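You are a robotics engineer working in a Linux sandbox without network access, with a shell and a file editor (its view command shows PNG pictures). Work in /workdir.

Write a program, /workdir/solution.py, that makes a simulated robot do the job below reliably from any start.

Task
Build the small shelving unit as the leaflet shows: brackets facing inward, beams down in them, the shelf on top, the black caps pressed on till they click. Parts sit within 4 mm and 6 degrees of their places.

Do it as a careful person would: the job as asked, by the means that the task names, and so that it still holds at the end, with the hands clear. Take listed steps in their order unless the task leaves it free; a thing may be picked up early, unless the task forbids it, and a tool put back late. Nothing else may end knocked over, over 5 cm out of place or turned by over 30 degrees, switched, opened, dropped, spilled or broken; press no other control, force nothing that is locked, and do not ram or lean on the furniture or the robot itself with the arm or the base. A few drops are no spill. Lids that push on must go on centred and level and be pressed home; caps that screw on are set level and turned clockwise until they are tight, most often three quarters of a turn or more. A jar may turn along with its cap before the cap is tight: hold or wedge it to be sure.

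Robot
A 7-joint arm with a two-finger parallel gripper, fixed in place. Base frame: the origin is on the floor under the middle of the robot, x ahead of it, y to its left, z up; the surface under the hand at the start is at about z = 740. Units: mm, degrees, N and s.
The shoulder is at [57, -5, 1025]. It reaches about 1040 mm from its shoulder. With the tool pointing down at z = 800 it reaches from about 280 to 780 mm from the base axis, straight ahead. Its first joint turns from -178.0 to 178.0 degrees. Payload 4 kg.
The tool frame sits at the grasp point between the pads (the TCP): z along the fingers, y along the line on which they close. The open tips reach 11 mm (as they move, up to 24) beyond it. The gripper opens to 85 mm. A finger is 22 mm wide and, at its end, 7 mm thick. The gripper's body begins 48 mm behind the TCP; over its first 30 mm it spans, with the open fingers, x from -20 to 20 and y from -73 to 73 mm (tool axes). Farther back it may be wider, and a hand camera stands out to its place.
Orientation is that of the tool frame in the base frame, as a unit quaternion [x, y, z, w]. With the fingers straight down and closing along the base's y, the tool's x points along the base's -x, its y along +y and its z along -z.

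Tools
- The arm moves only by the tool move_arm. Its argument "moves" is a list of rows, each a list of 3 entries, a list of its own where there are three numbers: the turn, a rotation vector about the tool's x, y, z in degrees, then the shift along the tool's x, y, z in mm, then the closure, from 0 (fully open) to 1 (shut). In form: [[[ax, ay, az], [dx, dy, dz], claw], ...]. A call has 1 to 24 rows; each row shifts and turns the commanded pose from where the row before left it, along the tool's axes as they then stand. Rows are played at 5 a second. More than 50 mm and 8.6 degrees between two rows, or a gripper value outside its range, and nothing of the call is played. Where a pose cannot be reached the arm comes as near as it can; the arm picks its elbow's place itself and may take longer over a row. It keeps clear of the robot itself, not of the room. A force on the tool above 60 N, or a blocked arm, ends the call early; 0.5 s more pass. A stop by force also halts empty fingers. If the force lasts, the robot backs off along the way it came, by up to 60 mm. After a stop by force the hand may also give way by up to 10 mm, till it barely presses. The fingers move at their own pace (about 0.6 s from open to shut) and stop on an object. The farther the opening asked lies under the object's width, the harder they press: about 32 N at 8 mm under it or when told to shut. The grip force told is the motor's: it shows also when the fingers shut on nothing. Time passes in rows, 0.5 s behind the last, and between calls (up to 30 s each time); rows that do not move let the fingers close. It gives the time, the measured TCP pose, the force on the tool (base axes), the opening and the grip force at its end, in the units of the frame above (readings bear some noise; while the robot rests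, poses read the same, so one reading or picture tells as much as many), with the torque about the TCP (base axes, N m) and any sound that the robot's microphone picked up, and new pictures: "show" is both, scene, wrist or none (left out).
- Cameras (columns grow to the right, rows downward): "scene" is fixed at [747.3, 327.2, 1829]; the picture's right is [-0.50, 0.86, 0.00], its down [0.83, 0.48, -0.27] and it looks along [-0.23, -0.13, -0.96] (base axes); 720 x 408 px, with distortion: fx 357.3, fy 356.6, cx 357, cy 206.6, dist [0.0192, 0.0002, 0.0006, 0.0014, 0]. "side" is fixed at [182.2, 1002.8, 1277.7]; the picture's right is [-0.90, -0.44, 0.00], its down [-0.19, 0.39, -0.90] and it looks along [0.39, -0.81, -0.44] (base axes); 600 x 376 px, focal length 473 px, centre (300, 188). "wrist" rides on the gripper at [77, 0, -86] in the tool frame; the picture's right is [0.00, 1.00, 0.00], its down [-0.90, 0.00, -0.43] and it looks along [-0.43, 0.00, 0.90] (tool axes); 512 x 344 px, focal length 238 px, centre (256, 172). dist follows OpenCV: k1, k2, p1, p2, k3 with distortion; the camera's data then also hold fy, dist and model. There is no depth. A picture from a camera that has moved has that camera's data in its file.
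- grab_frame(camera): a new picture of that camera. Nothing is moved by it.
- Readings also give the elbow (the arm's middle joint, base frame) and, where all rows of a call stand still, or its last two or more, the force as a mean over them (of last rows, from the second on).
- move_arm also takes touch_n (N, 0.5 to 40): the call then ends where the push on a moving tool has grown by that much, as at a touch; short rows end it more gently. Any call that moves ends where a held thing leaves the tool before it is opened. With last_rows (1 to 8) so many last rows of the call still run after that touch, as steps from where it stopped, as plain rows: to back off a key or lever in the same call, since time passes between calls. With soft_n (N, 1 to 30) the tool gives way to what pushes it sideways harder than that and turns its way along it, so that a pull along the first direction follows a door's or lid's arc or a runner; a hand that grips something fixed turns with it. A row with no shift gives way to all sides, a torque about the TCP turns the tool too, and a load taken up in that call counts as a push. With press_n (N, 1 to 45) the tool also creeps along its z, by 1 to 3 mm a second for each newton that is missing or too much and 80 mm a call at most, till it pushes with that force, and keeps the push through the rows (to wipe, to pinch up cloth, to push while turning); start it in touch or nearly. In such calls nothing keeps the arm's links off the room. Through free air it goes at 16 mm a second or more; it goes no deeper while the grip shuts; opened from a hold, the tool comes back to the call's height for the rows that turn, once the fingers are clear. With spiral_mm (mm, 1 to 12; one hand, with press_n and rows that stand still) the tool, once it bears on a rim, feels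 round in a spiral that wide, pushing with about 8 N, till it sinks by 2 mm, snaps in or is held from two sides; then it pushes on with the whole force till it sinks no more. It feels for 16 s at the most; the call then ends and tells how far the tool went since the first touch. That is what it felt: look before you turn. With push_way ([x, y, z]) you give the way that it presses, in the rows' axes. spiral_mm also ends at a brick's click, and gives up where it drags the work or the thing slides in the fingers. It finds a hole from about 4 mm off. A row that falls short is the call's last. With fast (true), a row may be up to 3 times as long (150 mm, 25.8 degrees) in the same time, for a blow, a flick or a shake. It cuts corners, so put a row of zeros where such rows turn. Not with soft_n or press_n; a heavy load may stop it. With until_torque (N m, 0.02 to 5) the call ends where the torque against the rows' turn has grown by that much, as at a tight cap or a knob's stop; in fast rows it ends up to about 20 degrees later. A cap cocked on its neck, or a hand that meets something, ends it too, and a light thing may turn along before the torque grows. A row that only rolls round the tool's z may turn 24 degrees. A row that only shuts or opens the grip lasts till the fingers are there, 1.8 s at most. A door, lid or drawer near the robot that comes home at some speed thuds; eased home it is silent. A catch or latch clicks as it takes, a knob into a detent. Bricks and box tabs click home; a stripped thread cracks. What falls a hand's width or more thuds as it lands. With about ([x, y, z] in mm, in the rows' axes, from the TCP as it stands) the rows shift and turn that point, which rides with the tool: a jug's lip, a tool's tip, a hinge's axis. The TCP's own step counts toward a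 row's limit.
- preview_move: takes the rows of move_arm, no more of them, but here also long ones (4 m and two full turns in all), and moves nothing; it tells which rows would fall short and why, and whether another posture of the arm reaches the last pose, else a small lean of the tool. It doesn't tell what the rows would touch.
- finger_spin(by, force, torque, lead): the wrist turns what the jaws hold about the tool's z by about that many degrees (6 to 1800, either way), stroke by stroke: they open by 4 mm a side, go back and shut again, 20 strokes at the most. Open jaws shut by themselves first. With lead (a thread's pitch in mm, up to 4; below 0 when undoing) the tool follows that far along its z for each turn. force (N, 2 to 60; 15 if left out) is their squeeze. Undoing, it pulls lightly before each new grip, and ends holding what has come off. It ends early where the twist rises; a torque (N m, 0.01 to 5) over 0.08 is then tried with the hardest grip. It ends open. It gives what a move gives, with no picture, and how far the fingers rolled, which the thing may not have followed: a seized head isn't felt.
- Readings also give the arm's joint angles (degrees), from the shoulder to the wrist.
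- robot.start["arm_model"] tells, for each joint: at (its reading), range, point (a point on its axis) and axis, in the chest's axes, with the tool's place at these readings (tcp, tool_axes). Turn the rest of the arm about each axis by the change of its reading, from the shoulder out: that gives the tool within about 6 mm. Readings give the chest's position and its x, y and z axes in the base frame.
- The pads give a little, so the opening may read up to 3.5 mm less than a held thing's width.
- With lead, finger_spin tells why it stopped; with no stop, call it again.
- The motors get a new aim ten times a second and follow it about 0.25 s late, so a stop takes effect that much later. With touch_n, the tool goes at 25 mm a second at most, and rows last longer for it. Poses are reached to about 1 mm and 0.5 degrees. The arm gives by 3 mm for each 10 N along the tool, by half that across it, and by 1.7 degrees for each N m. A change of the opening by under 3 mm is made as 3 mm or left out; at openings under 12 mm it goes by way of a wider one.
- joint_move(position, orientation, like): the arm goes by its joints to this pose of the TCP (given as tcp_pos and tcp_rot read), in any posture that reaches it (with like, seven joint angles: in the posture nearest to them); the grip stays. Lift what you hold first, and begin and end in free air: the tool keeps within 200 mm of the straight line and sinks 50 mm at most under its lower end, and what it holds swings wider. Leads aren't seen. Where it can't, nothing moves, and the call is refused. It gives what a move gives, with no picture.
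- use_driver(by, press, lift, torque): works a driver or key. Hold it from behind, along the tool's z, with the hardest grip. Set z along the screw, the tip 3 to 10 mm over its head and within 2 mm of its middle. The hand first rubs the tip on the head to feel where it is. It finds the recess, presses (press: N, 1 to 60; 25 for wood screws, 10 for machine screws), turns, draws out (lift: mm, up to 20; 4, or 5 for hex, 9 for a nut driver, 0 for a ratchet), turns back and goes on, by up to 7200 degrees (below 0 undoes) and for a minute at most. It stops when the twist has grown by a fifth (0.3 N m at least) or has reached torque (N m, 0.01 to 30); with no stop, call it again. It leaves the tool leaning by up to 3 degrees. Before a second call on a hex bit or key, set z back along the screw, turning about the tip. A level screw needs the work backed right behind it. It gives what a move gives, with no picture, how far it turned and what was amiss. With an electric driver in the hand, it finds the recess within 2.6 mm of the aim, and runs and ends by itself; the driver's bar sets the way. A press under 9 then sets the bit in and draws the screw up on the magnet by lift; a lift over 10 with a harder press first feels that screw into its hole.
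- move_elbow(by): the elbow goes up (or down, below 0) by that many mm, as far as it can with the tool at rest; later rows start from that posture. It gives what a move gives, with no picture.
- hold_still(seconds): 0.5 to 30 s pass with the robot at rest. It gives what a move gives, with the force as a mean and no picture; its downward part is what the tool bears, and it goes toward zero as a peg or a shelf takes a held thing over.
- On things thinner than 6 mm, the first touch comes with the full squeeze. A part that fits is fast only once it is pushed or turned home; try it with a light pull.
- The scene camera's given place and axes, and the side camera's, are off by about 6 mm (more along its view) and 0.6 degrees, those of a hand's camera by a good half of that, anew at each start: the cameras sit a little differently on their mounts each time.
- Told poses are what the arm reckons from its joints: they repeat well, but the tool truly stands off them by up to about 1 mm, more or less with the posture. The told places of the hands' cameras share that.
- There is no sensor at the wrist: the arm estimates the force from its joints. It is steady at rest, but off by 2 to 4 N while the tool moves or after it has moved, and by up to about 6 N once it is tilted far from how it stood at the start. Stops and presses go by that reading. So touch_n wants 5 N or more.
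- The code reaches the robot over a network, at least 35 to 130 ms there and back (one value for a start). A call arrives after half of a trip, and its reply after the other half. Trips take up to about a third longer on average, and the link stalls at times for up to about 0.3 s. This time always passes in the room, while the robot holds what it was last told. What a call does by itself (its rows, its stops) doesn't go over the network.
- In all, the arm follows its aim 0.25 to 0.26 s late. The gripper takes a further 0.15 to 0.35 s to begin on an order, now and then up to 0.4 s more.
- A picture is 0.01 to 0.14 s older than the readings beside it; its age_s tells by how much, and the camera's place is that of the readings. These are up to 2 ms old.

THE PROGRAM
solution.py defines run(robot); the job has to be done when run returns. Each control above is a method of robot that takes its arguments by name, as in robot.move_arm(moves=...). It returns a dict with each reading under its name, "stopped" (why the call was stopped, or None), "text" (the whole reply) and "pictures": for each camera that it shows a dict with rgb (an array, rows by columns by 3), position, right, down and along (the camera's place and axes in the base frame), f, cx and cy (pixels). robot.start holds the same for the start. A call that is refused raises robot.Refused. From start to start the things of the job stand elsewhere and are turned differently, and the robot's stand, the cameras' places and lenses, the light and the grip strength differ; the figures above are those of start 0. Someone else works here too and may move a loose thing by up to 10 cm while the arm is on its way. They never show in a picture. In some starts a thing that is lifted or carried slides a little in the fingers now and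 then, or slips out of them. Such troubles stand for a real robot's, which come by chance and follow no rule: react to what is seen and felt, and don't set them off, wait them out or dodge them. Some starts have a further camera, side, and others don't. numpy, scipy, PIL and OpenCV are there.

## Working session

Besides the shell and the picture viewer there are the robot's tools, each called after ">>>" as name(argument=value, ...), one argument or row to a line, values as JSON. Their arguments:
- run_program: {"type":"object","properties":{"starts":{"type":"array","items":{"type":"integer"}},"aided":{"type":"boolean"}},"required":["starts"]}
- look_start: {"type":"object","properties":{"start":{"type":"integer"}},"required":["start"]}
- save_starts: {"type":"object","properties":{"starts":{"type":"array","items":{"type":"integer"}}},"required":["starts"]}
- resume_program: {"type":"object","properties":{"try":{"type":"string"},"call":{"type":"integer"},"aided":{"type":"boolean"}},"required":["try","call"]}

Start 0 reads:
t: 0.0
tcp_pos: [488.3, 46.5, 1067.9]
tcp_rot: [0.0, 1.0, 0.0, 0.0]
wrist_force: [0.0, 0.0, 0.0]
moment: [0.0, 0.0, 0.0]
gripper_width: 85.3
grip_force: 0.0
joint angles: [-31.9, 27.3, -60.8, 81.2, 23.6, 85.2, 152.0]
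elbow: [215.0, -106.9, 1401.0]
chest position: [-0.0, 0.1, 1024.9]
chest axes: [[1.0, 0.0004, 0.0], [-0.0004, 1.0, 0.0], [0.0, 0.0, 1.0]]
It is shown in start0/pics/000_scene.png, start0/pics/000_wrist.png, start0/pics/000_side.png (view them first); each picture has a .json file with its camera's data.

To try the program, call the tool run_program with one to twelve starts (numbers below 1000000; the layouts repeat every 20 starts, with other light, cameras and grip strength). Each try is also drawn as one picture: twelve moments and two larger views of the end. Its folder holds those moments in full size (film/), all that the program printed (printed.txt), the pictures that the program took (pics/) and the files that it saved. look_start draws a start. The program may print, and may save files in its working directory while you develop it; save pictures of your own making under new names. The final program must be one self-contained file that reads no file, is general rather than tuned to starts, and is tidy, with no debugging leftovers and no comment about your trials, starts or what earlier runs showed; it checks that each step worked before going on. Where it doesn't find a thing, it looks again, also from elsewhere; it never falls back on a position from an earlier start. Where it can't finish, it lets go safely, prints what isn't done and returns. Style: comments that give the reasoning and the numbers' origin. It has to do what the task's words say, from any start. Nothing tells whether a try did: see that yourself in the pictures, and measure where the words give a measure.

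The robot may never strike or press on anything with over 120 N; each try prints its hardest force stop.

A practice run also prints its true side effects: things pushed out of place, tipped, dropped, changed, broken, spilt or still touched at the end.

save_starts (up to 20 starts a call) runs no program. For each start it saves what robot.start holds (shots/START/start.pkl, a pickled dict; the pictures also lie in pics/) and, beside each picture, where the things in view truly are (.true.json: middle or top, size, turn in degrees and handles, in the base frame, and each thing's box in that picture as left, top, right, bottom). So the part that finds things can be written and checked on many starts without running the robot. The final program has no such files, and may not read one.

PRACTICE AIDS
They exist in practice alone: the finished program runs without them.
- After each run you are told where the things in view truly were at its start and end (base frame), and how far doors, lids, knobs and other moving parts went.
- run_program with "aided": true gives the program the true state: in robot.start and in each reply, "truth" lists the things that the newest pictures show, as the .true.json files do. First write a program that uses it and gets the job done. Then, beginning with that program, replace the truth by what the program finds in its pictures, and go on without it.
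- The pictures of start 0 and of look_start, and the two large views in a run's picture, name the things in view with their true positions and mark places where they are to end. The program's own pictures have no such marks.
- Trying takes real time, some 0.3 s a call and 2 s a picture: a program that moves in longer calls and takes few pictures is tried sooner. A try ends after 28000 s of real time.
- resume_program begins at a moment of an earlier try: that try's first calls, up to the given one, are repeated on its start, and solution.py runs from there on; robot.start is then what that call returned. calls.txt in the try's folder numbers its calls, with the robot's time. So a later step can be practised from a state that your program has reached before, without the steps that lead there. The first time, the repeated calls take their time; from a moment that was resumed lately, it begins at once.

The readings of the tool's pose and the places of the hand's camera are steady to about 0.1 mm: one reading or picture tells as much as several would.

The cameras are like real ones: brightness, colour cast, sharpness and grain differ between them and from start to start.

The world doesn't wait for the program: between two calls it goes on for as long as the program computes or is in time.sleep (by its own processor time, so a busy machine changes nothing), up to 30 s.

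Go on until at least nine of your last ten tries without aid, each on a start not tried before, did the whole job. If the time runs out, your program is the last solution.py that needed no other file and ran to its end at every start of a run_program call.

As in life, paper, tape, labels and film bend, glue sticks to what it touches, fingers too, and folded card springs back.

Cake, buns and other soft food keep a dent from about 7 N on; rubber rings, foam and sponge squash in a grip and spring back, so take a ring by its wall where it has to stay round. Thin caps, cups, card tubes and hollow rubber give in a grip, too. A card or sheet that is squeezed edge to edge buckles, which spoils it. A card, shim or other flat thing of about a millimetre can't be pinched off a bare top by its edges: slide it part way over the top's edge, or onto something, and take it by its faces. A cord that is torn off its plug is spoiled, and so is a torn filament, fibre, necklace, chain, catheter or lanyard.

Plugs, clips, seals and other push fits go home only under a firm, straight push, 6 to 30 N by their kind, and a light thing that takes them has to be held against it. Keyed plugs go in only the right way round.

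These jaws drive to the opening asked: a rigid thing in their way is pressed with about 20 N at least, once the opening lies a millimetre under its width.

```bash
cd /workdir; ls -laR . | head -50; for f in start0/pics/*.json; do echo $f; cat $f; echo; done; nproc; python3 -V
```

```text
.:
total 16
drwxr-xr-x  4 agent agent 4096 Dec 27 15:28 .
drwxr-xr-x 22 root  root  4096 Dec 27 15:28 ..
drwxr-xr-x  2 agent agent 4096 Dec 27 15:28 pics
drwxr-xr-x  3 agent agent 4096 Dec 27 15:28 start0

./pics:
total 8
drwxr-xr-x 2 agent agent 4096 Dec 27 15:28 .
drwxr-xr-x 4 agent agent 4096 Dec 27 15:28 ..

./start0:
total 12
drwxr-xr-x 3 agent agent 4096 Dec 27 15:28 .
drwxr-xr-x 4 agent agent 4096 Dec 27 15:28 ..
drwxr-xr-x 2 agent agent 4096 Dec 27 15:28 pics

./start0/pics:
total 1060
drwxr-xr-x 2 agent agent   4096 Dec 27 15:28 .
drwxr-xr-x 3 agent agent   4096 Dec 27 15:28 ..
-rw-r--r-- 1 agent agent    271 Jan  1  1970 000_scene.json
-rw-r--r-- 1 agent agent 402624 Jan  1  1970 000_scene.png
-rw-r--r-- 1 agent agent    198 Jan  1  1970 000_side.json
-rw-r--r-- 1 agent agent 372858 Jan  1  1970 000_side.png
-rw-r--r-- 1 agent agent    189 Jan  1  1970 000_wrist.json
-rw-r--r-- 1 agent agent 281553 Jan  1  1970 000_wrist.png
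start0/pics/000_scene.json
{"position": [747.3, 327.2, 1829.0], "right": [-0.5028, 0.8644, 0.0], "down": [0.8328, 0.4844, -0.2678], "along": [-0.2315, -0.1346, -0.9635], "f": 357.3, "cx": 357.0, "cy": 206.6, "fy": 356.6, "dist": [0.0192, 0.0002, 0.0006, 0.0014, 0], "model": "radial", "age_s": 0.1}
start0/pics/000_side.json
{"position": [182.2, 1002.8, 1277.7], "right": [-0.8994, -0.4372, 0.0], "down": [-0.1907, 0.3923, -0.8998], "along": [0.3934, -0.8093, -0.4362], "f": 473.3, "cx": 300.0, "cy": 188.0, "age_s": 0.101}
start0/pics/000_wrist.json
{"position": [412.3, 45.7, 1154.3], "right": [0.0005, 1.0, 0.0015], "down": [0.903, -0.0011, 0.4297], "along": [0.4297, 0.0011, -0.903], "f": 238.4, "cx": 256.0, "cy": 172.0, "age_s": 0.09}
2
Python 3.13.15
```

View /workdir/start0/pics/000_scene.png

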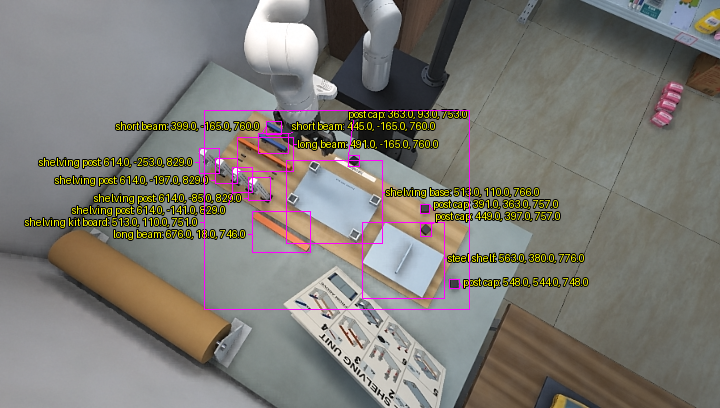

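View /workdir/start0/pics/000_wrist.png

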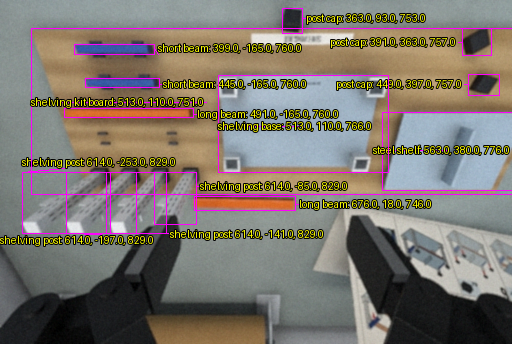

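View /workdir/start0/pics/000_side.png

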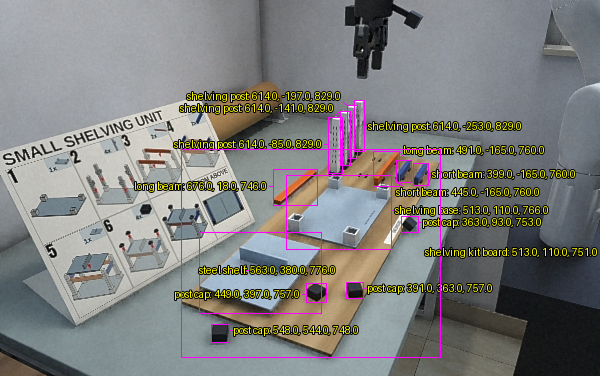

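>>> save_starts(
  starts=[0,1,2,3,4,5,6,7,8,9,10,11,12,13,14,15,16,17,18,19],
)

```text
shots/0: start.pkl, pics/000_scene.true.json, pics/000_wrist.true.json, pics/000_side.true.json
shots/1: start.pkl, pics/000_scene.true.json, pics/000_wrist.true.json, pics/000_side.true.json
shots/2: start.pkl, pics/000_scene.true.json, pics/000_wrist.true.json, pics/000_side.true.json
shots/3: start.pkl, pics/000_scene.true.json, pics/000_wrist.true.json, pics/000_side.true.json
shots/4: start.pkl, pics/000_scene.true.json, pics/000_wrist.true.json, pics/000_side.true.json
shots/5: start.pkl, pics/000_scene.true.json, pics/000_wrist.true.json, pics/000_side.true.json
shots/6: start.pkl, pics/000_scene.true.json, pics/000_wrist.true.json, pics/000_side.true.json
shots/7: start.pkl, pics/000_scene.true.json, pics/000_wrist.true.json, pics/000_side.true.json
shots/8: start.pkl, pics/000_scene.true.json, pics/000_wrist.true.json, pics/000_side.true.json
shots/9: start.pkl, pics/000_scene.true.json, pics/000_wrist.true.json, pics/000_side.true.json
shots/10: start.pkl, pics/000_scene.true.json, pics/000_wrist.true.json, pics/000_side.true.json
shots/11: start.pkl, pics/000_scene.true.json, pics/000_wrist.true.json, pics/000_side.true.json
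shots/12: start.pkl, pics/000_scene.true.json, pics/000_wrist.true.json, pics/000_side.true.json
shots/13: start.pkl, pics/000_scene.true.json, pics/000_wrist.true.json, pics/000_side.true.json
shots/14: start.pkl, pics/000_scene.true.json, pics/000_wrist.true.json, pics/000_side.true.json
shots/15: start.pkl, pics/000_scene.true.json, pics/000_wrist.true.json, pics/000_side.true.json
shots/16: start.pkl, pics/000_scene.true.json, pics/000_wrist.true.json, pics/000_side.true.json
shots/17: start.pkl, pics/000_scene.true.json, pics/000_wrist.true.json, pics/000_side.true.json
shots/18: start.pkl, pics/000_scene.true.json, pics/000_wrist.true.json, pics/000_side.true.json
shots/19: start.pkl, pics/000_scene.true.json, pics/000_wrist.true.json, pics/000_side.true.json
```

```bash
cd /workdir; ls -la shots/0 shots/0/pics; cat shots/0/pics/000_scene.true.json; echo; python3 -c "
import pickle
s=pickle.load(open('shots/0/start.pkl','rb'))
for k,v in s.items():
    if k=='pictures':
        for c,p in v.items():
            print(c,{a:(b if a!='rgb' else b.shape) for a,b in p.items()})
    else: print(k,v)
"; pip list 2>/dev/null
```

```text
shots/0:
total 2056
drwxr-xr-x  3 agent agent    4096 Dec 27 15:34 .
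drwxr-xr-x 22 agent agent    4096 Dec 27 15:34 ..
drwxr-xr-x  2 agent agent    4096 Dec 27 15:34 pics
-rw-r--r--  1 agent agent 2089624 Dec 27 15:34 start.pkl

shots/0/pics:
total 1048
drwxr-xr-x 2 agent agent   4096 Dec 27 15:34 .
drwxr-xr-x 3 agent agent   4096 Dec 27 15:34 ..
-rw-r--r-- 1 agent agent    271 Jan  1  1970 000_scene.json
-rw-r--r-- 1 agent agent 395680 Jan  1  1970 000_scene.png
-rw-r--r-- 1 agent agent   2596 Jan  1  1970 000_scene.true.json
-rw-r--r-- 1 agent agent    198 Jan  1  1970 000_side.json
-rw-r--r-- 1 agent agent 366992 Jan  1  1970 000_side.png
-rw-r--r-- 1 agent agent   2596 Jan  1  1970 000_side.true.json
-rw-r--r-- 1 agent agent    189 Jan  1  1970 000_wrist.json
-rw-r--r-- 1 agent agent 271097 Jan  1  1970 000_wrist.png
-rw-r--r-- 1 agent agent   2548 Jan  1  1970 000_wrist.true.json
{"time_s": 0.0, "things": [{"name": "shelving post", "centre": [614.0, -85.0, 829.0], "size": [29.0, 29.0, 160.0], "yaw": -90.0, "tilt": 0, "foot_top_z": [749.0, 909.0], "box": [248, 177, 270, 200]}, {"name": "shelving post", "centre": [614.0, -141.0, 829.0], "size": [29.0, 29.0, 160.0], "yaw": -90.0, "tilt": 0, "foot_top_z": [749.0, 909.0], "box": [232, 167, 252, 192]}, {"name": "shelving post", "centre": [614.0, -197.0, 829.0], "size": [29.0, 29.0, 160.0], "yaw": -90.0, "tilt": 0, "foot_top_z": [749.0, 909.0], "box": [215, 158, 237, 183]}, {"name": "shelving post", "centre": [614.0, -253.0, 829.0], "size": [29.0, 29.0, 160.0], "yaw": -90.0, "tilt": 0, "foot_top_z": [749.0, 909.0], "box": [199, 148, 219, 173]}, {"name": "long beam", "centre": [676.0, 18.0, 746.0], "size": [201.0, 12.0, 22.0], "yaw": -91.0, "tilt": 90, "foot_top_z": [740.0, 752.0], "box": [252, 211, 310, 252]}, {"name": "long beam", "centre": [491.0, -165.0, 760.0], "size": [201.0, 12.0, 22.0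], "yaw": -90.0, "tilt": 0, "foot_top_z": [749.0, 771.0], "box": [237, 137, 293, 171]}, {"name": "short beam", "centre": [445.0, -165.0, 760.0], "size": [105.0, 12.0, 22.0], "yaw": -90.0, "tilt": 0, "foot_top_z": [749.0, 771.0], "box": [258, 133, 288, 153]}, {"name": "short beam", "centre": [399.0, -165.0, 760.0], "size": [105.0, 12.0, 22.0], "yaw": -90.0, "tilt": 0, "foot_top_z": [749.0, 771.0], "box": [266, 121, 281, 134]}, {"name": "steel shelf", "centre": [563.0, 380.0, 776.0], "size": [200.0, 142.0, 36.0], "yaw": -90.0, "tilt": 0, "foot_top_z": [758.0, 794.0], "box": [362, 222, 444, 298]}, {"name": "post cap", "centre": [548.0, 544.0, 748.0], "size": [25.0, 25.0, 16.0], "yaw": -152.0, "tilt": 0, "foot_top_z": [740.0, 756.0], "box": [449, 279, 459, 288]}, {"name": "post cap", "centre": [449.0, 397.0, 757.0], "size": [25.0, 25.0, 16.0], "yaw": 165.0, "tilt": 0, "foot_top_z": [749.0, 765.0], "box": [420, 223, 431, 236]}, {"name": "post cap", "centre": [363.0, 93.0, 753.0], "size": [25.0, 25.0, 16.0], "yaw": -97.0, "tilt": 30, "foot_top_z": [740.0, 766.0], "box": [348, 155, 359, 166]}, {"name": "post cap", "centre": [391.0, 363.0, 757.0], "size": [25.0, 25.0, 16.0], "yaw": 32.0, "tilt": 0, "foot_top_z": [749.0, 765.0], "box": [420, 204, 429, 213]}, {"name": "shelving base", "centre": [513.0, 110.0, 766.0], "size": [252.0, 156.0, 34.0], "yaw": -90.0, "tilt": 0, "foot_top_z": [749.0, 783.0], "box": [286, 160, 382, 243]}, {"name": "shelving kit board", "centre": [513.0, 110.0, 751.0], "size": [800.0, 280.0, 23.0], "yaw": -90.0, "tilt": 0, "foot_top_z": [740.0, 763.0], "box": [204, 110, 469, 309]}]}
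stopped None
text t: 0.0
tcp_pos: [488.3, 46.5, 1067.9]
tcp_rot: [0.0, 1.0, 0.0, 0.0]
wrist_force: [0.0, 0.0, 0.0]
moment: [0.0, 0.0, 0.0]
gripper_width: 85.3
grip_force: 0.0
joint angles: [-31.9, 27.3, -60.8, 81.2, 23.6, 85.2, 152.0]
elbow: [215.0, -106.9, 1401.0]
chest position: [-0.0, 0.1, 1024.9]
chest axes: [[1.0, 0.0004, 0.0], [-0.0004, 1.0, 0.0], [0.0, 0.0, 1.0]]
t 0.0
tcp_pos [488.3, 46.5, 1067.9]
tcp_rot [0.0, 1.0, 0.0, 0.0]
wrist_force [0.0, 0.0, 0.0]
moment [0.0, 0.0, 0.0]
gripper_width 85.3
grip_force 0.0
joint angles [-31.9, 27.3, -60.8, 81.2, 23.6, 85.2, 152.0]
elbow [215.0, -106.9, 1401.0]
chest position [-0.0, 0.1, 1024.9]
chest axes [[1.0, 0.0004, 0.0], [-0.0004, 1.0, 0.0], [0.0, 0.0, 1.0]]
scene {'position': array([ 747.3,  327.2, 1829. ]), 'right': array([-0.5028,  0.8644,  0.    ]), 'down': array([ 0.8328,  0.4844, -0.2678]), 'along': array([-0.2315, -0.1346, -0.9635]), 'f': 357.3, 'cx': 357.0, 'cy': 206.6, 'fy': 356.6, 'dist': array([0.0192, 0.0002, 0.0006, 0.0014, 0.    ]), 'model': 'radial', 'age_s': 0.1, 'rgb': (408, 720, 3)}
wrist {'position': array([ 412.3,   45.7, 1154.3]), 'right': array([5.0e-04, 1.0e+00, 1.5e-03]), 'down': array([ 0.903 , -0.0011,  0.4297]), 'along': array([ 0.4297,  0.0011, -0.903 ]), 'f': 238.4, 'cx': 256.0, 'cy': 172.0, 'age_s': 0.09, 'rgb': (344, 512, 3)}
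side {'position': array([ 182.2, 1002.8, 1277.7]), 'right': array([-0.8994, -0.4372,  0.    ]), 'down': array([-0.1907,  0.3923, -0.8998]), 'along': array([ 0.3934, -0.8093, -0.4362]), 'f': 473.3, 'cx': 300.0, 'cy': 188.0, 'age_s': 0.101, 'rgb': (376, 600, 3)}
arm_model {'at': [-31.95, 27.25, -60.82, 81.17, 23.62, 85.18, 151.96], 'range': [[-175.0, 175.0], [-126.0, 126.0], [-175.0, 175.0], [2.0, 145.0], [-175.0, 175.0], [-117.0, 117.0], [-175.0, 175.0]], 'point': [[60.0, 0.0, -128.4], [57.2, -4.6, 0.0], [135.5, -60.9, 187.0], [214.7, -106.7, 376.6], [395.5, -3.8, 361.6], [488.6, 45.9, 352.7], [488.5, 46.1, 185.3]], 'axis': [[0.0, 0.0, 1.0], [0.5292, 0.8485, 0.0], [-0.3885, 0.2423, -0.889], [-0.4006, 0.8245, 0.3998], [-0.8796, -0.4682, 0.0841], [-0.4698, 0.8828, 0.0005], [0.0003, -0.0004, 1.0]], 'slides': [False, False, False, False, False, False, False], 'tcp': [488.4, 46.2, 43.2], 'tool_axes': [[-1.0, 0.0003, 0.0003], [0.0003, 1.0, 0.0004], [-0.0003, 0.0004, -1.0]]}
```

```bash
cd /workdir; python3 -c "
import json,pickle
for i in range(20):
    s=pickle.load(open(f'shots/{i}/start.pkl','rb'))
    print('---',i,s['tcp_pos'],s['tcp_rot'],list(s.keys())[-5:], s['chest position'], s['joint angles'])
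    for c in ['scene','wrist','side']:
        if c in s: print('   ',c,s[c]['position'],s[c]['f'],s[c]['rgb'].shape,s[c].get('dist'))
    t=json.load(open(f'shots/{i}/pics/000_scene.true.json'))
    for x in t['things']:
        print('  ',x['name'],x['centre'],x['size'],x['yaw'],x['tilt'],x['foot_top_z'])
" | head -230; python3 -c "
import numpy,scipy,cv2,PIL; print(numpy.__version__,scipy.__version__,cv2.__version__,PIL.__version__)"
```

```text
--- 0 [488.3, 46.5, 1067.9] [0.0, 1.0, 0.0, 0.0] ['elbow', 'chest position', 'chest axes', 'pictures', 'arm_model'] [-0.0, 0.1, 1024.9] [-31.9, 27.3, -60.8, 81.2, 23.6, 85.2, 152.0]
   shelving post [614.0, -85.0, 829.0] [29.0, 29.0, 160.0] -90.0 0 [749.0, 909.0]
   shelving post [614.0, -141.0, 829.0] [29.0, 29.0, 160.0] -90.0 0 [749.0, 909.0]
   shelving post [614.0, -197.0, 829.0] [29.0, 29.0, 160.0] -90.0 0 [749.0, 909.0]
   shelving post [614.0, -253.0, 829.0] [29.0, 29.0, 160.0] -90.0 0 [749.0, 909.0]
   long beam [676.0, 18.0, 746.0] [201.0, 12.0, 22.0] -91.0 90 [740.0, 752.0]
   long beam [491.0, -165.0, 760.0] [201.0, 12.0, 22.0] -90.0 0 [749.0, 771.0]
   short beam [445.0, -165.0, 760.0] [105.0, 12.0, 22.0] -90.0 0 [749.0, 771.0]
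   short beam [399.0, -165.0, 760.0] [105.0, 12.0, 22.0] -90.0 0 [749.0, 771.0]
   steel shelf [563.0, 380.0, 776.0] [200.0, 142.0, 36.0] -90.0 0 [758.0, 794.0]
   post cap [548.0, 544.0, 748.0] [25.0, 25.0, 16.0] -152.0 0 [740.0, 756.0]
   post cap [449.0, 397.0, 757.0] [25.0, 25.0, 16.0] 165.0 0 [749.0, 765.0]
   post cap [363.0, 93.0, 753.0] [25.0, 25.0, 16.0] -97.0 30 [740.0, 766.0]
   post cap [391.0, 363.0, 757.0] [25.0, 25.0, 16.0] 32.0 0 [749.0, 765.0]
   shelving base [513.0, 110.0, 766.0] [252.0, 156.0, 34.0] -90.0 0 [749.0, 783.0]
   shelving kit board [513.0, 110.0, 751.0] [800.0, 280.0, 23.0] -90.0 0 [740.0, 763.0]
--- 1 [428.5, -185.3, 1100.8] [0.0, 1.0, 0.0, 0.0] ['elbow', 'chest position', 'chest axes', 'pictures', 'arm_model'] [-0.0, -0.0, 1024.8] [-0.7, 14.6, 35.3, 81.7, -8.4, 86.4, -144.3]
   shelving post [514.0, -186.0, 829.0] [29.0, 29.0, 160.0] -90.0 0 [749.0, 909.0]
   shelving post [514.0, -242.0, 829.0] [29.0, 29.0, 160.0] -90.0 0 [749.0, 909.0]
   shelving post [514.0, -298.0, 829.0] [29.0, 29.0, 160.0] -90.0 0 [749.0, 909.0]
   shelving post [514.0, -354.0, 829.0] [29.0, 29.0, 160.0] -90.0 0 [749.0, 909.0]
   long beam [438.0, -265.0, 760.0] [201.0, 12.0, 22.0] -90.0 0 [749.0, 771.0]
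   long beam [391.0, -265.0, 760.0] [201.0, 12.0, 22.0] -90.0 0 [749.0, 771.0]
   short beam [304.0, -191.0, 760.0] [105.0, 12.0, 22.0] -133.0 0 [749.0, 771.0]
   short beam [472.0, -317.0, 760.0] [105.0, 12.0, 22.0] 92.0 0 [749.0, 771.0]
   steel shelf [463.0, 280.0, 776.0] [200.0, 142.0, 36.0] -90.0 0 [758.0, 794.0]
   post cap [323.0, 379.0, 757.0] [25.0, 25.0, 16.0] 61.0 0 [749.0, 765.0]
   post cap [339.0, 322.0, 757.0] [25.0, 25.0, 16.0] -131.0 0 [749.0, 765.0]
   post cap [286.0, 210.0, 757.0] [25.0, 25.0, 16.0] -8.0 0 [749.0, 765.0]
   post cap [285.0, 53.0, 757.0] [25.0, 25.0, 16.0] -158.0 0 [749.0, 765.0]
   shelving base [413.0, 10.0, 766.0] [252.0, 156.0, 34.0] -90.0 0 [749.0, 783.0]
   shelving kit board [413.0, 10.0, 751.0] [800.0, 280.0, 23.0] -90.0 0 [740.0, 763.0]
--- 2 [428.6, 164.8, 1026.7] [-0.002, 1.0, 0.0, 0.001] ['elbow', 'chest position', 'chest axes', 'pictures', 'arm_model'] [0.1, 0.1, 1024.9] [-11.2, 20.8, -48.8, 92.3, 16.2, 74.3, 140.0]
   shelving post [514.0, -135.0, 829.0] [29.0, 29.0, 160.0] -90.0 0 [749.0, 909.0]
   shelving post [514.0, -191.0, 829.0] [29.0, 29.0, 160.0] -90.0 0 [749.0, 909.0]
   shelving post [514.0, -247.0, 829.0] [29.0, 29.0, 160.0] -90.0 0 [749.0, 909.0]
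   shelving post [514.0, -303.0, 829.0] [29.0, 29.0, 160.0] -90.0 0 [749.0, 909.0]
   long beam [438.0, -215.0, 760.0] [201.0, 12.0, 22.0] -90.0 0 [749.0, 771.0]
   long beam [391.0, -215.0, 760.0] [201.0, 12.0, 22.0] -90.0 0 [749.0, 771.0]
   short beam [314.0, -328.0, 760.0] [105.0, 12.0, 22.0] 144.0 0 [749.0, 771.0]
   short beam [547.0, -44.0, 760.0] [105.0, 12.0, 22.0] -123.0 0 [749.0, 771.0]
   steel shelf [463.0, 330.0, 776.0] [200.0, 142.0, 36.0] -90.0 0 [758.0, 794.0]
   post cap [302.0, 473.0, 753.0] [25.0, 25.0, 16.0] 30.0 19 [740.0, 766.0]
   post cap [305.0, 396.0, 757.0] [25.0, 25.0, 16.0] 179.0 0 [749.0, 765.0]
   post cap [317.0, 243.0, 757.0] [25.0, 25.0, 16.0] 96.0 0 [749.0, 765.0]
   post cap [261.0, 261.0, 753.0] [25.0, 25.0, 16.0] 45.0 19 [740.0, 767.0]
   shelving base [413.0, 60.0, 766.0] [252.0, 156.0, 34.0] -90.0 0 [749.0, 783.0]
   shelving kit board [413.0, 60.0, 751.0] [800.0, 280.0, 23.0] -90.0 0 [740.0, 763.0]
   shelving leaflet [708.0, 315.0, 873.0] [420.0, 193.0, 265.0] -98.0 0 [740.0, 1005.0]
--- 3 [436.2, -3.7, 1069.9] [0.001, 1.0, 0.001, 0.001] ['elbow', 'chest position', 'chest axes', 'pictures', 'arm_model'] [-0.1, 0.1, 1025.0] [122.0, -40.7, 78.2, 93.5, 39.8, 94.8, 136.6]
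   shelving post [614.0, -135.0, 829.0] [29.0, 29.0, 160.0] -90.0 0 [749.0, 909.0]
   shelving post [614.0, -191.0, 829.0] [29.0, 29.0, 160.0] -90.0 0 [749.0, 909.0]
   shelving post [614.0, -247.0, 829.0] [29.0, 29.0, 160.0] -90.0 0 [749.0, 909.0]
   shelving post [614.0, -303.0, 829.0] [29.0, 29.0, 160.0] -90.0 0 [749.0, 909.0]
   long beam [538.0, -215.0, 760.0] [201.0, 12.0, 22.0] -90.0 0 [749.0, 771.0]
   long beam [491.0, -215.0, 760.0] [201.0, 12.0, 22.0] -90.0 0 [749.0, 771.0]
   short beam [406.0, -228.0, 760.0] [105.0, 12.0, 22.0] -169.0 0 [749.0, 771.0]
   short beam [358.0, -9.0, 746.0] [105.0, 12.0, 22.0] 91.0 90 [740.0, 752.0]
   steel shelf [563.0, 330.0, 776.0] [200.0, 142.0, 36.0] -90.0 0 [758.0, 794.0]
   post cap [574.0, 489.0, 748.0] [25.0, 25.0, 16.0] -51.0 0 [740.0, 756.0]
   post cap [460.0, 412.0, 757.0] [25.0, 25.0, 16.0] 71.0 0 [749.0, 765.0]
   post cap [404.0, 223.0, 757.0] [25.0, 25.0, 16.0] 95.0 0 [749.0, 765.0]
   post cap [641.0, 169.0, 757.0] [25.0, 25.0, 16.0] 70.0 0 [749.0, 765.0]
   shelving base [513.0, 60.0, 766.0] [252.0, 156.0, 34.0] -90.0 0 [749.0, 783.0]
   shelving kit board [513.0, 60.0, 751.0] [800.0, 280.0, 23.0] -90.0 0 [740.0, 763.0]
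--- 4 [493.4, -227.0, 997.4] [0.0, 1.0, 0.001, 0.0] ['elbow', 'chest position', 'chest axes', 'pictures', 'arm_model'] [-0.0, 0.0, 1024.9] [-7.5, 28.6, 32.7, 81.5, -15.6, 74.5, -138.7]
   shelving post [664.0, -85.0, 829.0] [29.0, 29.0, 160.0] -90.0 0 [749.0, 909.0]
   shelving post [664.0, -141.0, 829.0] [29.0, 29.0, 160.0] -90.0 0 [749.0, 909.0]
   shelving post [664.0, -197.0, 829.0] [29.0, 29.0, 160.0] -90.0 0 [749.0, 909.0]
   shelving post [664.0, -253.0, 829.0] [29.0, 29.0, 160.0] -90.0 0 [749.0, 909.0]
   long beam [588.0, -165.0, 760.0] [201.0, 12.0, 22.0] -90.0 0 [749.0, 771.0]
   long beam [477.0, -231.0, 760.0] [201.0, 12.0, 22.0] -152.0 0 [749.0, 771.0]
   short beam [481.0, -76.0, 760.0] [105.0, 12.0, 22.0] 70.0 0 [749.0, 771.0]
   short beam [405.0, -29.0, 746.0] [105.0, 12.0, 22.0] -89.0 90 [740.0, 752.0]
   steel shelf [613.0, 380.0, 776.0] [200.0, 142.0, 36.0] -90.0 0 [758.0, 794.0]
   post cap [447.0, 523.0, 753.0] [25.0, 25.0, 16.0] -169.0 26 [740.0, 765.0]
   post cap [444.0, 402.0, 757.0] [25.0, 25.0, 16.0] -22.0 0 [749.0, 765.0]
   post cap [478.0, 354.0, 757.0] [25.0, 25.0, 16.0] -98.0 0 [749.0, 765.0]
   post cap [699.0, 149.0, 757.0] [25.0, 25.0, 16.0] -95.0 0 [749.0, 765.0]
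   shelving base [563.0, 110.0, 766.0] [252.0, 156.0, 34.0] -90.0 0 [749.0, 783.0]
   shelving kit board [563.0, 110.0, 751.0] [800.0, 280.0, 23.0] -90.0 0 [740.0, 763.0]
--- 5 [457.0, -51.4, 1058.1] [-0.001, 1.0, 0.0, 0.0] ['elbow', 'chest position', 'chest axes', 'pictures', 'arm_model'] [-0.1, -0.1, 1024.8] [-138.3, -39.7, -84.4, 88.1, -39.7, 95.0, -128.6]
   shelving post [664.0, -185.0, 829.0] [29.0, 29.0, 160.0] -90.0 0 [749.0, 909.0]
   shelving post [664.0, -241.0, 829.0] [29.0, 29.0, 160.0] -90.0 0 [749.0, 909.0]
   shelving post [664.0, -297.0, 829.0] [29.0, 29.0, 160.0] -90.0 0 [749.0, 909.0]
   shelving post [664.0, -353.0, 829.0] [29.0, 29.0, 160.0] -90.0 0 [749.0, 909.0]
   long beam [588.0, -265.0, 760.0] [201.0, 12.0, 22.0] -90.0 0 [749.0, 771.0]
   long beam [541.0, -265.0, 760.0] [201.0, 12.0, 22.0] -90.0 0 [749.0, 771.0]
   short beam [495.0, -265.0, 760.0] [105.0, 12.0, 22.0] -90.0 0 [749.0, 771.0]
   short beam [687.0, -138.0, 760.0] [105.0, 12.0, 22.0] 178.0 0 [749.0, 771.0]
   steel shelf [613.0, 280.0, 776.0] [200.0, 142.0, 36.0] -90.0 0 [758.0, 794.0]
   post cap [448.0, 396.0, 757.0] [25.0, 25.0, 16.0] 42.0 0 [749.0, 765.0]
   post cap [545.0, 422.0, 753.0] [25.0, 25.0, 16.0] 124.0 19 [740.0, 766.0]
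   post cap [467.0, 190.0, 757.0] [25.0, 25.0, 16.0] 0.0 0 [749.0, 765.0]
   post cap [682.0, -17.0, 757.0] [25.0, 25.0, 16.0] 16.0 0 [749.0, 765.0]
   shelving base [563.0, 10.0, 766.0] [252.0, 156.0, 34.0] -90.0 0 [749.0, 783.0]
   shelving kit board [563.0, 10.0, 751.0] [800.0, 280.0, 23.0] -90.0 0 [740.0, 763.0]
--- 6 [488.1, 9.7, 996.4] [0.001, 1.0, 0.0, 0.0] ['elbow', 'chest position', 'chest axes', 'pictures', 'arm_model'] [-0.1, 0.0, 1024.8] [-43.4, 43.1, -82.1, 91.4, 42.9, 83.6, 138.1]
   shelving post [514.0, -236.0, 829.0] [29.0, 29.0, 160.0] -90.0 0 [749.0, 909.0]
   shelving post [514.0, -292.0, 829.0] [29.0, 29.0, 160.0] -90.0 0 [749.0, 909.0]
   shelving post [514.0, -348.0, 829.0] [29.0, 29.0, 160.0] -90.0 0 [749.0, 909.0]
   shelving post [514.0, -404.0, 829.0] [29.0, 29.0, 160.0] -90.0 0 [749.0, 909.0]
   long beam [438.0, -315.0, 760.0] [201.0, 12.0, 22.0] -90.0 0 [749.0, 771.0]
   long beam [391.0, -315.0, 760.0] [201.0, 12.0, 22.0] -90.0 0 [749.0, 771.0]
   short beam [345.0, -315.0, 760.0] [105.0, 12.0, 22.0] -90.0 0 [749.0, 771.0]
   short beam [264.0, -185.0, 758.0] [105.0, 12.0, 22.0] -54.0 13 [740.0, 777.0]
   steel shelf [463.0, 230.0, 776.0] [200.0, 142.0, 36.0] -90.0 0 [758.0, 794.0]
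   post cap [395.0, 393.0, 748.0] [25.0, 25.0, 16.0] -21.0 0 [740.0, 756.0]
   post cap [343.0, 359.0, 757.0] [25.0, 25.0, 16.0] -81.0 0 [749.0, 765.0]
   post cap [268.0, 83.0, 756.0] [25.0, 25.0, 16.0] 51.0 29 [740.0, 771.0]
   post cap [282.0, -97.0, 757.0] [25.0, 25.0, 16.0] -4.0 0 [749.0, 765.0]
   shelving base [413.0, -40.0, 766.0] [252.0, 156.0, 34.0] -90.0 0 [749.0, 783.0]
   shelving kit board [413.0, -40.0, 751.0] [800.0, 280.0, 23.0] -90.0 0 [740.0, 763.0]
   shelving leaflet [750.0, 286.0, 873.0] [420.0, 193.0, 265.0] -76.0 0 [740.0, 1005.0]
--- 7 [453.7, -73.7, 1042.0] [0.0, 1.0, 0.0, 0.0] ['elbow', 'chest position', 'chest axes', 'pictures', 'arm_model'] [-0.1, 0.1, 1024.7] [15.0, 14.3, 33.3, 92.8, -8.1, 75.4, -160.4]
   shelving post [664.0, -35.0, 829.0] [29.0, 29.0, 160.0] -90.0 0 [749.0, 909.0]
   shelving post [664.0, -91.0, 829.0] [29.0, 29.0, 160.0] -90.0 0 [749.0, 909.0]
   shelving post [664.0, -147.0, 829.0] [29.0, 29.0, 160.0] -90.0 0 [749.0, 909.0]
   shelving post [664.0, -203.0, 829.0] [29.0, 29.0, 160.0] -90.0 0 [749.0, 909.0]
   long beam [428.0, 72.0, 760.0] [201.0, 12.0, 22.0] 86.0 0 [749.0, 771.0]
   long beam [497.0, -226.0, 760.0] [201.0, 12.0, 22.0] 10.0 0 [749.0, 771.0]
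   short beam [532.0, -39.0, 760.0] [105.0, 12.0, 22.0] -168.0 0 [749.0, 771.0]
   short beam [561.0, -119.0, 760.0] [105.0, 12.0, 22.0] 16.0 0 [749.0, 771.0]
   steel shelf [613.0, 430.0, 776.0] [200.0, 142.0, 36.0] -90.0 0 [758.0, 794.0]
   post cap [524.0, 598.0, 748.0] [25.0, 25.0, 16.0] -17.0 180 [740.0, 756.0]
   post cap [460.0, 534.0, 757.0] [25.0, 25.0, 16.0] 74.0 0 [749.0, 765.0]
   post cap [413.0, 357.0, 754.0] [25.0, 25.0, 16.0] -109.0 43 [740.0, 769.0]
   post cap [430.0, 441.0, 757.0] [25.0, 25.0, 16.0] -54.0 0 [749.0, 765.0]
   shelving base [563.0, 160.0, 766.0] [252.0, 156.0, 34.0] -90.0 0 [749.0, 783.0]
   shelving kit board [563.0, 160.0, 751.0] [800.0, 280.0, 23.0] -90.0 0 [740.0, 763.0]
--- 8 [447.8, -199.4, 1039.4] [0.0, 1.0, 0.0, 0.0] ['elbow', 'chest position', 'chest axes', 'pictures', 'arm_model'] [0.0, 0.1, 1024.8] [-1.6, 19.8, 36.6, 86.8, -12.0, 77.3, -140.9]
   shelving post [714.0, -135.0, 829.0] [29.0, 29.0, 160.0] -90.0 0 [749.0, 909.0]
   shelving post [714.0, -191.0, 829.0] [29.0, 29.0, 160.0] -90.0 0 [749.0, 909.0]
   shelving post [714.0, -247.0, 829.0] [29.0, 29.0, 160.0] -90.0 0 [749.0, 909.0]
   shelving post [714.0, -303.0, 829.0] [29.0, 29.0, 160.0] -90.0 0 [749.0, 909.0]
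   long beam [638.0, -215.0, 760.0] [201.0, 12.0, 22.0] -90.0 0 [749.0, 771.0]
   long beam [591.0, -215.0, 760.0] [201.0, 12.0, 22.0] -90.0 0 [749.0, 771.0]
   short beam [545.0, -215.0, 760.0] [105.0, 12.0, 22.0] -90.0 0 [749.0, 771.0]
   short beam [470.0, -202.0, 760.0] [105.0, 12.0, 22.0] -14.0 10 [740.0, 780.0]
   steel shelf [663.0, 330.0, 776.0] [200.0, 142.0, 36.0] -90.0 0 [758.0, 794.0]
   post cap [586.0, 470.0, 754.0] [25.0, 25.0, 16.0] -119.0 23 [740.0, 768.0]
   post cap [514.0, 371.0, 757.0] [25.0, 25.0, 16.0] -58.0 0 [749.0, 765.0]
   post cap [465.0, 279.0, 754.0] [25.0, 25.0, 16.0] 51.0 23 [740.0, 768.0]
   post cap [502.0, 217.0, 757.0] [25.0, 25.0, 16.0] -178.0 0 [749.0, 765.0]
   shelving base [613.0, 60.0, 766.0] [252.0, 156.0, 34.0] -90.0 0 [749.0, 783.0]
   shelving kit board [613.0, 60.0, 751.0] [800.0, 280.0, 23.0] -90.0 0 [740.0, 763.0]
--- 9 [409.4, -85.6, 1085.4] [0.0, 1.0, 0.0, 0.0] ['elbow', 'chest position', 'chest axes', 'pictures', 'arm_model'] [0.0, -0.1, 1024.7] [33.4, 8.5, 55.8, 93.4, -7.1, 81.9, -156.9]
   shelving post [564.0, -85.0, 829.0] [29.0, 29.0, 160.0] -90.0 0 [749.0, 909.0]
   shelving post [564.0, -141.0, 829.0] [29.0, 29.0, 160.0] -90.0 0 [749.0, 909.0]
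   shelving post [564.0, -197.0, 829.0] [29.0, 29.0, 160.0] -90.0 0 [749.0, 909.0]
   shelving post [564.0, -253.0, 829.0] [29.0, 29.0, 160.0] -90.0 0 [749.0, 909.0]
   long beam [488.0, -165.0, 760.0] [201.0, 12.0, 22.0] -90.0 0 [749.0, 771.0]
   long beam [309.0, -85.0, 746.0] [201.0, 12.0, 22.0] 91.0 90 [740.0, 752.0]
   short beam [588.0, 3.0, 760.0] [105.0, 12.0, 22.0] -105.0 0 [749.0, 771.0]
   short beam [326.0, -252.0, 760.0] [105.0, 12.0, 22.0] 127.0 0 [749.0, 771.0]
   steel shelf [513.0, 380.0, 776.0] [200.0, 142.0, 36.0] -90.0 0 [758.0, 794.0]
   post cap [476.0, 545.0, 748.0] [25.0, 25.0, 16.0] 4.0 0 [740.0, 756.0]
   post cap [346.0, 356.0, 757.0] [25.0, 25.0, 16.0] 135.0 0 [749.0, 765.0]
   post cap [387.0, 300.0, 757.0] [25.0, 25.0, 16.0] 13.0 0 [749.0, 765.0]
   post cap [578.0, 239.0, 757.0] [25.0, 25.0, 16.0] -96.0 0 [749.0, 765.0]
   shelving base [463.0, 110.0, 766.0] [252.0, 156.0, 34.0] -90.0 0 [749.0, 783.0]
   shelving kit board [463.0, 110.0, 751.0] [800.0, 280.0, 23.0] -90.0 0 [740.0, 763.0]
--- 10 [460.0, 14.4, 1083.4] [0.0, 1.0, 0.0, 0.0] ['elbow', 'chest position', 'chest axes', 'pictures', 'arm_model'] [0.2, -0.2, 1024.8] [-46.7, 38.3, -91.5, 84.1, 38.5, 95.5, 139.1]
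   shelving post [664.0, -135.0, 829.0] [29.0, 29.0, 160.0] -90.0 0 [749.0, 909.0]
   shelving post [664.0, -191.0, 829.0] [29.0, 29.0, 160.0] -90.0 0 [749.0, 909.0]
   shelving post [664.0, -247.0, 829.0] [29.0, 29.0, 160.0] -90.0 0 [749.0, 909.0]
   shelving post [664.0, -303.0, 829.0] [29.0, 29.0, 160.0] -90.0 0 [749.0, 909.0]
   long beam [627.0, -269.0, 760.0] [201.0, 12.0, 22.0] -91.0 0 [749.0, 771.0]
   long beam [714.0, -328.0, 746.0] [201.0, 12.0, 22.0] -90.0 90 [740.0, 752.0]
   short beam [428.0, -129.0, 760.0] [105.0, 12.0, 22.0] -170.0 0 [749.0, 771.0]
   short beam [417.0, -77.0, 759.0] [105.0, 12.0, 22.0] 178.0 9 [740.0, 779.0]
   steel shelf [613.0, 330.0, 776.0] [200.0, 142.0, 36.0] -90.0 0 [758.0, 794.0]
   post cap [571.0, 472.0, 753.0] [25.0, 25.0, 16.0] -162.0 30 [740.0, 766.0]
   post cap [452.0, 397.0, 757.0] [25.0, 25.0, 16.0] -72.0 0 [749.0, 765.0]
   post cap [387.0, 160.0, 748.0] [25.0, 25.0, 16.0] 97.0 180 [740.0, 756.0]
   post cap [495.0, 255.0, 757.0] [25.0, 25.0, 16.0] -43.0 0 [749.0, 765.0]
   shelving base [563.0, 60.0, 766.0] [252.0, 156.0, 34.0] -90.0 0 [749.0, 783.0]
   shelving kit board [563.0, 60.0, 751.0] [800.0, 280.0, 23.0] -90.0 0 [740.0, 763.0]
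--- 11 [500.4, -211.6, 997.7] [-0.001, 1.0, -0.001, -0.001] ['elbow', 'chest position', 'chest axes', 'pictures', 'arm_model'] [-0.0, 0.1, 1024.9] [-3.1, 29.2, 36.8, 81.6, -17.5, 75.1, -139.0]
   shelving post [714.0, -35.0, 829.0] [29.0, 29.0, 160.0] -90.0 0 [749.0, 909.0]
   shelving post [714.0, -91.0, 829.0] [29.0, 29.0, 160.0] -90.0 0 [749.0, 909.0]
   shelving post [714.0, -147.0, 829.0] [29.0, 29.0, 160.0] -90.0 0 [749.0, 909.0]
   shelving post [714.0, -203.0, 829.0] [29.0, 29.0, 160.0] -90.0 0 [749.0, 909.0]
   long beam [638.0, -115.0, 760.0] [201.0, 12.0, 22.0] -90.0 0 [749.0, 771.0]
   long beam [665.0, -131.0, 760.0] [201.0, 12.0, 22.0] -91.0 0 [749.0, 771.0]
   short beam [568.0, -41.0, 760.0] [105.0, 12.0, 22.0] -150.0 0 [749.0, 771.0]
   short beam [509.0, -209.0, 760.0] [105.0, 12.0, 22.0] -17.0 0 [749.0, 771.0]
   steel shelf [663.0, 430.0, 776.0] [200.0, 142.0, 36.0] -90.0 0 [758.0, 794.0]
   post cap [510.0, 596.0, 748.0] [25.0, 25.0, 16.0] 91.0 180 [740.0, 756.0]
   post cap [528.0, 506.0, 757.0] [25.0, 25.0, 16.0] 126.0 0 [749.0, 765.0]
   post cap [476.0, 237.0, 757.0] [25.0, 25.0, 16.0] -84.0 0 [749.0, 765.0]
   post cap [440.0, 187.0, 748.0] [25.0, 25.0, 16.0] 164.0 180 [740.0, 756.0]
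--- 12 [373.2, 268.6, 1000.2] [0.0, 1.0, 0.0, 0.0] ['elbow', 'chest position', 'chest axes', 'pictures', 'arm_model'] [-0.2, -0.2, 1024.8] [30.6, 17.4, -13.0, 95.0, 4.1, 68.1, 135.4]
   shelving post [714.0, -135.0, 829.0] [29.0, 29.0, 160.0] -90.0 0 [749.0, 909.0]
   shelving post [714.0, -191.0, 829.0] [29.0, 29.0, 160.0] -90.0 0 [749.0, 909.0]
   shelving post [714.0, -247.0, 829.0] [29.0, 29.0, 160.0] -90.0 0 [749.0, 909.0]
   shelving post [714.0, -303.0, 829.0] [29.0, 29.0, 160.0] -90.0 0 [749.0, 909.0]
   long beam [638.0, -215.0, 760.0] [201.0, 12.0, 22.0] -90.0 0 [749.0, 771.0]
   long beam [591.0, -215.0, 760.0] [201.0, 12.0, 22.0] -90.0 0 [749.0, 771.0]
   short beam [545.0, -215.0, 760.0] [105.0, 12.0, 22.0] -90.0 0 [749.0, 771.0]
   short beam [461.0, -240.0, 758.0] [105.0, 12.0, 22.0] -122.0 13 [740.0, 776.0]
   steel shelf [591.0, 314.0, 773.0] [200.0, 142.0, 36.0] 0.0 5 [749.0, 797.0]
   post cap [606.0, 475.0, 753.0] [25.0, 25.0, 16.0] 64.0 18 [740.0, 765.0]
   post cap [508.0, 419.0, 757.0] [25.0, 25.0, 16.0] -49.0 0 [749.0, 765.0]
   post cap [491.0, 43.0, 757.0] [25.0, 25.0, 16.0] -113.0 0 [749.0, 765.0]
   post cap [500.0, 159.0, 757.0] [25.0, 25.0, 16.0] 124.0 0 [749.0, 765.0]
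   shelving base [613.0, 60.0, 766.0] [252.0, 156.0, 34.0] -90.0 0 [749.0, 783.0]
   shelving kit board [613.0, 60.0, 751.0] [800.0, 280.0, 23.0] -90.0 0 [740.0, 763.0]
--- 13 [501.0, -45.2, 1076.8] [0.001, 1.0, 0.0, 0.0] ['elbow', 'chest position', 'chest axes', 'pictures', 'arm_model'] [-0.1, 0.0, 1024.9] [15.6, 19.2, 31.5, 79.7, -9.9, 83.8, -164.5]
   shelving post [614.0, -135.0, 829.0] [29.0, 29.0, 160.0] -90.0 0 [749.0, 909.0]
   shelving post [614.0, -191.0, 829.0] [29.0, 29.0, 160.0] -90.0 0 [749.0, 909.0]
   shelving post [614.0, -247.0, 829.0] [29.0, 29.0, 160.0] -90.0 0 [749.0, 909.0]
   shelving post [614.0, -303.0, 829.0] [29.0, 29.0, 160.0] -90.0 0 [749.0, 909.0]
   long beam [538.0, -215.0, 760.0] [201.0, 12.0, 22.0] -90.0 0 [749.0, 771.0]
   long beam [491.0, -215.0, 760.0] [201.0, 12.0, 22.0] -90.0 0 [749.0, 771.0]
   short beam [445.0, -215.0, 760.0] [105.0, 12.0, 22.0] -90.0 0 [749.0, 771.0]
   short beam [396.0, -113.0, 760.0] [105.0, 12.0, 22.0] 33.0 0 [749.0, 771.0]
   steel shelf [563.0, 330.0, 776.0] [200.0, 142.0, 36.0] -90.0 0 [758.0, 794.0]
   post cap [426.0, 319.0, 757.0] [25.0, 25.0, 16.0] -177.0 0 [749.0, 765.0]
   post cap [471.0, 470.0, 753.0] [25.0, 25.0, 16.0] 174.0 31 [740.0, 766.0]
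   post cap [395.0, 169.0, 757.0] [25.0, 25.0, 16.0] 43.0 0 [749.0, 765.0]
   post cap [383.0, 399.0, 757.0] [25.0, 25.0, 16.0] -66.0 0 [749.0, 765.0]
   shelving base [513.0, 60.0, 766.0] [252.0, 156.0, 34.0] -90.0 0 [749.0, 783.0]
   shelving kit board [513.0, 60.0, 751.0] [800.0, 280.0, 23.0] -90.0 0 [740.0, 763.0]
--- 14 [379.2, 259.8, 1096.9] [0.0, 1.0, 0.0, 0.0] ['elbow', 'chest position', 'chest axes', 'pictures', 'arm_model'] [-0.2, -0.0, 1024.8] [27.4, 14.4, -15.4, 81.0, 3.8, 85.1, 137.3]
   shelving post [714.0, -35.0, 829.0] [29.0, 29.0, 160.0] -90.0 0 [749.0, 909.0]
   shelving post [714.0, -91.0, 829.0] [29.0, 29.0, 160.0] -90.0 0 [749.0, 909.0]
   shelving post [714.0, -147.0, 829.0] [29.0, 29.0, 160.0] -90.0 0 [749.0, 909.0]
   shelving post [714.0, -203.0, 829.0] [29.0, 29.0, 160.0] -90.0 0 [749.0, 909.0]
   long beam [661.0, -147.0, 760.0] [201.0, 12.0, 22.0] -87.0 0 [749.0, 771.0]
2.3.5 1.16.1 4.12.0 12.3.0Exception ignored on flushing sys.stdout:
BrokenPipeError: [Errno 32] Broken pipe
```

```bash
cd /workdir; mkdir -p v; python3 -c "
import cv2,numpy as np
for k in range(0,20,4):
    ims=[cv2.imread(f'shots/{i}/pics/000_scene.png') for i in range(k,k+4)]
    ims=[cv2.resize(i,(900,510),interpolation=cv2.INTER_CUBIC) for i in ims]
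    cv2.imwrite(f'v/sc{k}.png',np.vstack([np.hstack(ims[:2]),np.hstack(ims[2:])]))
im=cv2.imread('shots/0/pics/000_side.png')
cv2.imwrite('v/leaf.png',cv2.resize(im[90:340,0:270],None,fx=5,fy=5,interpolation=cv2.INTER_CUBIC))
"
```

```text
(no output)
```

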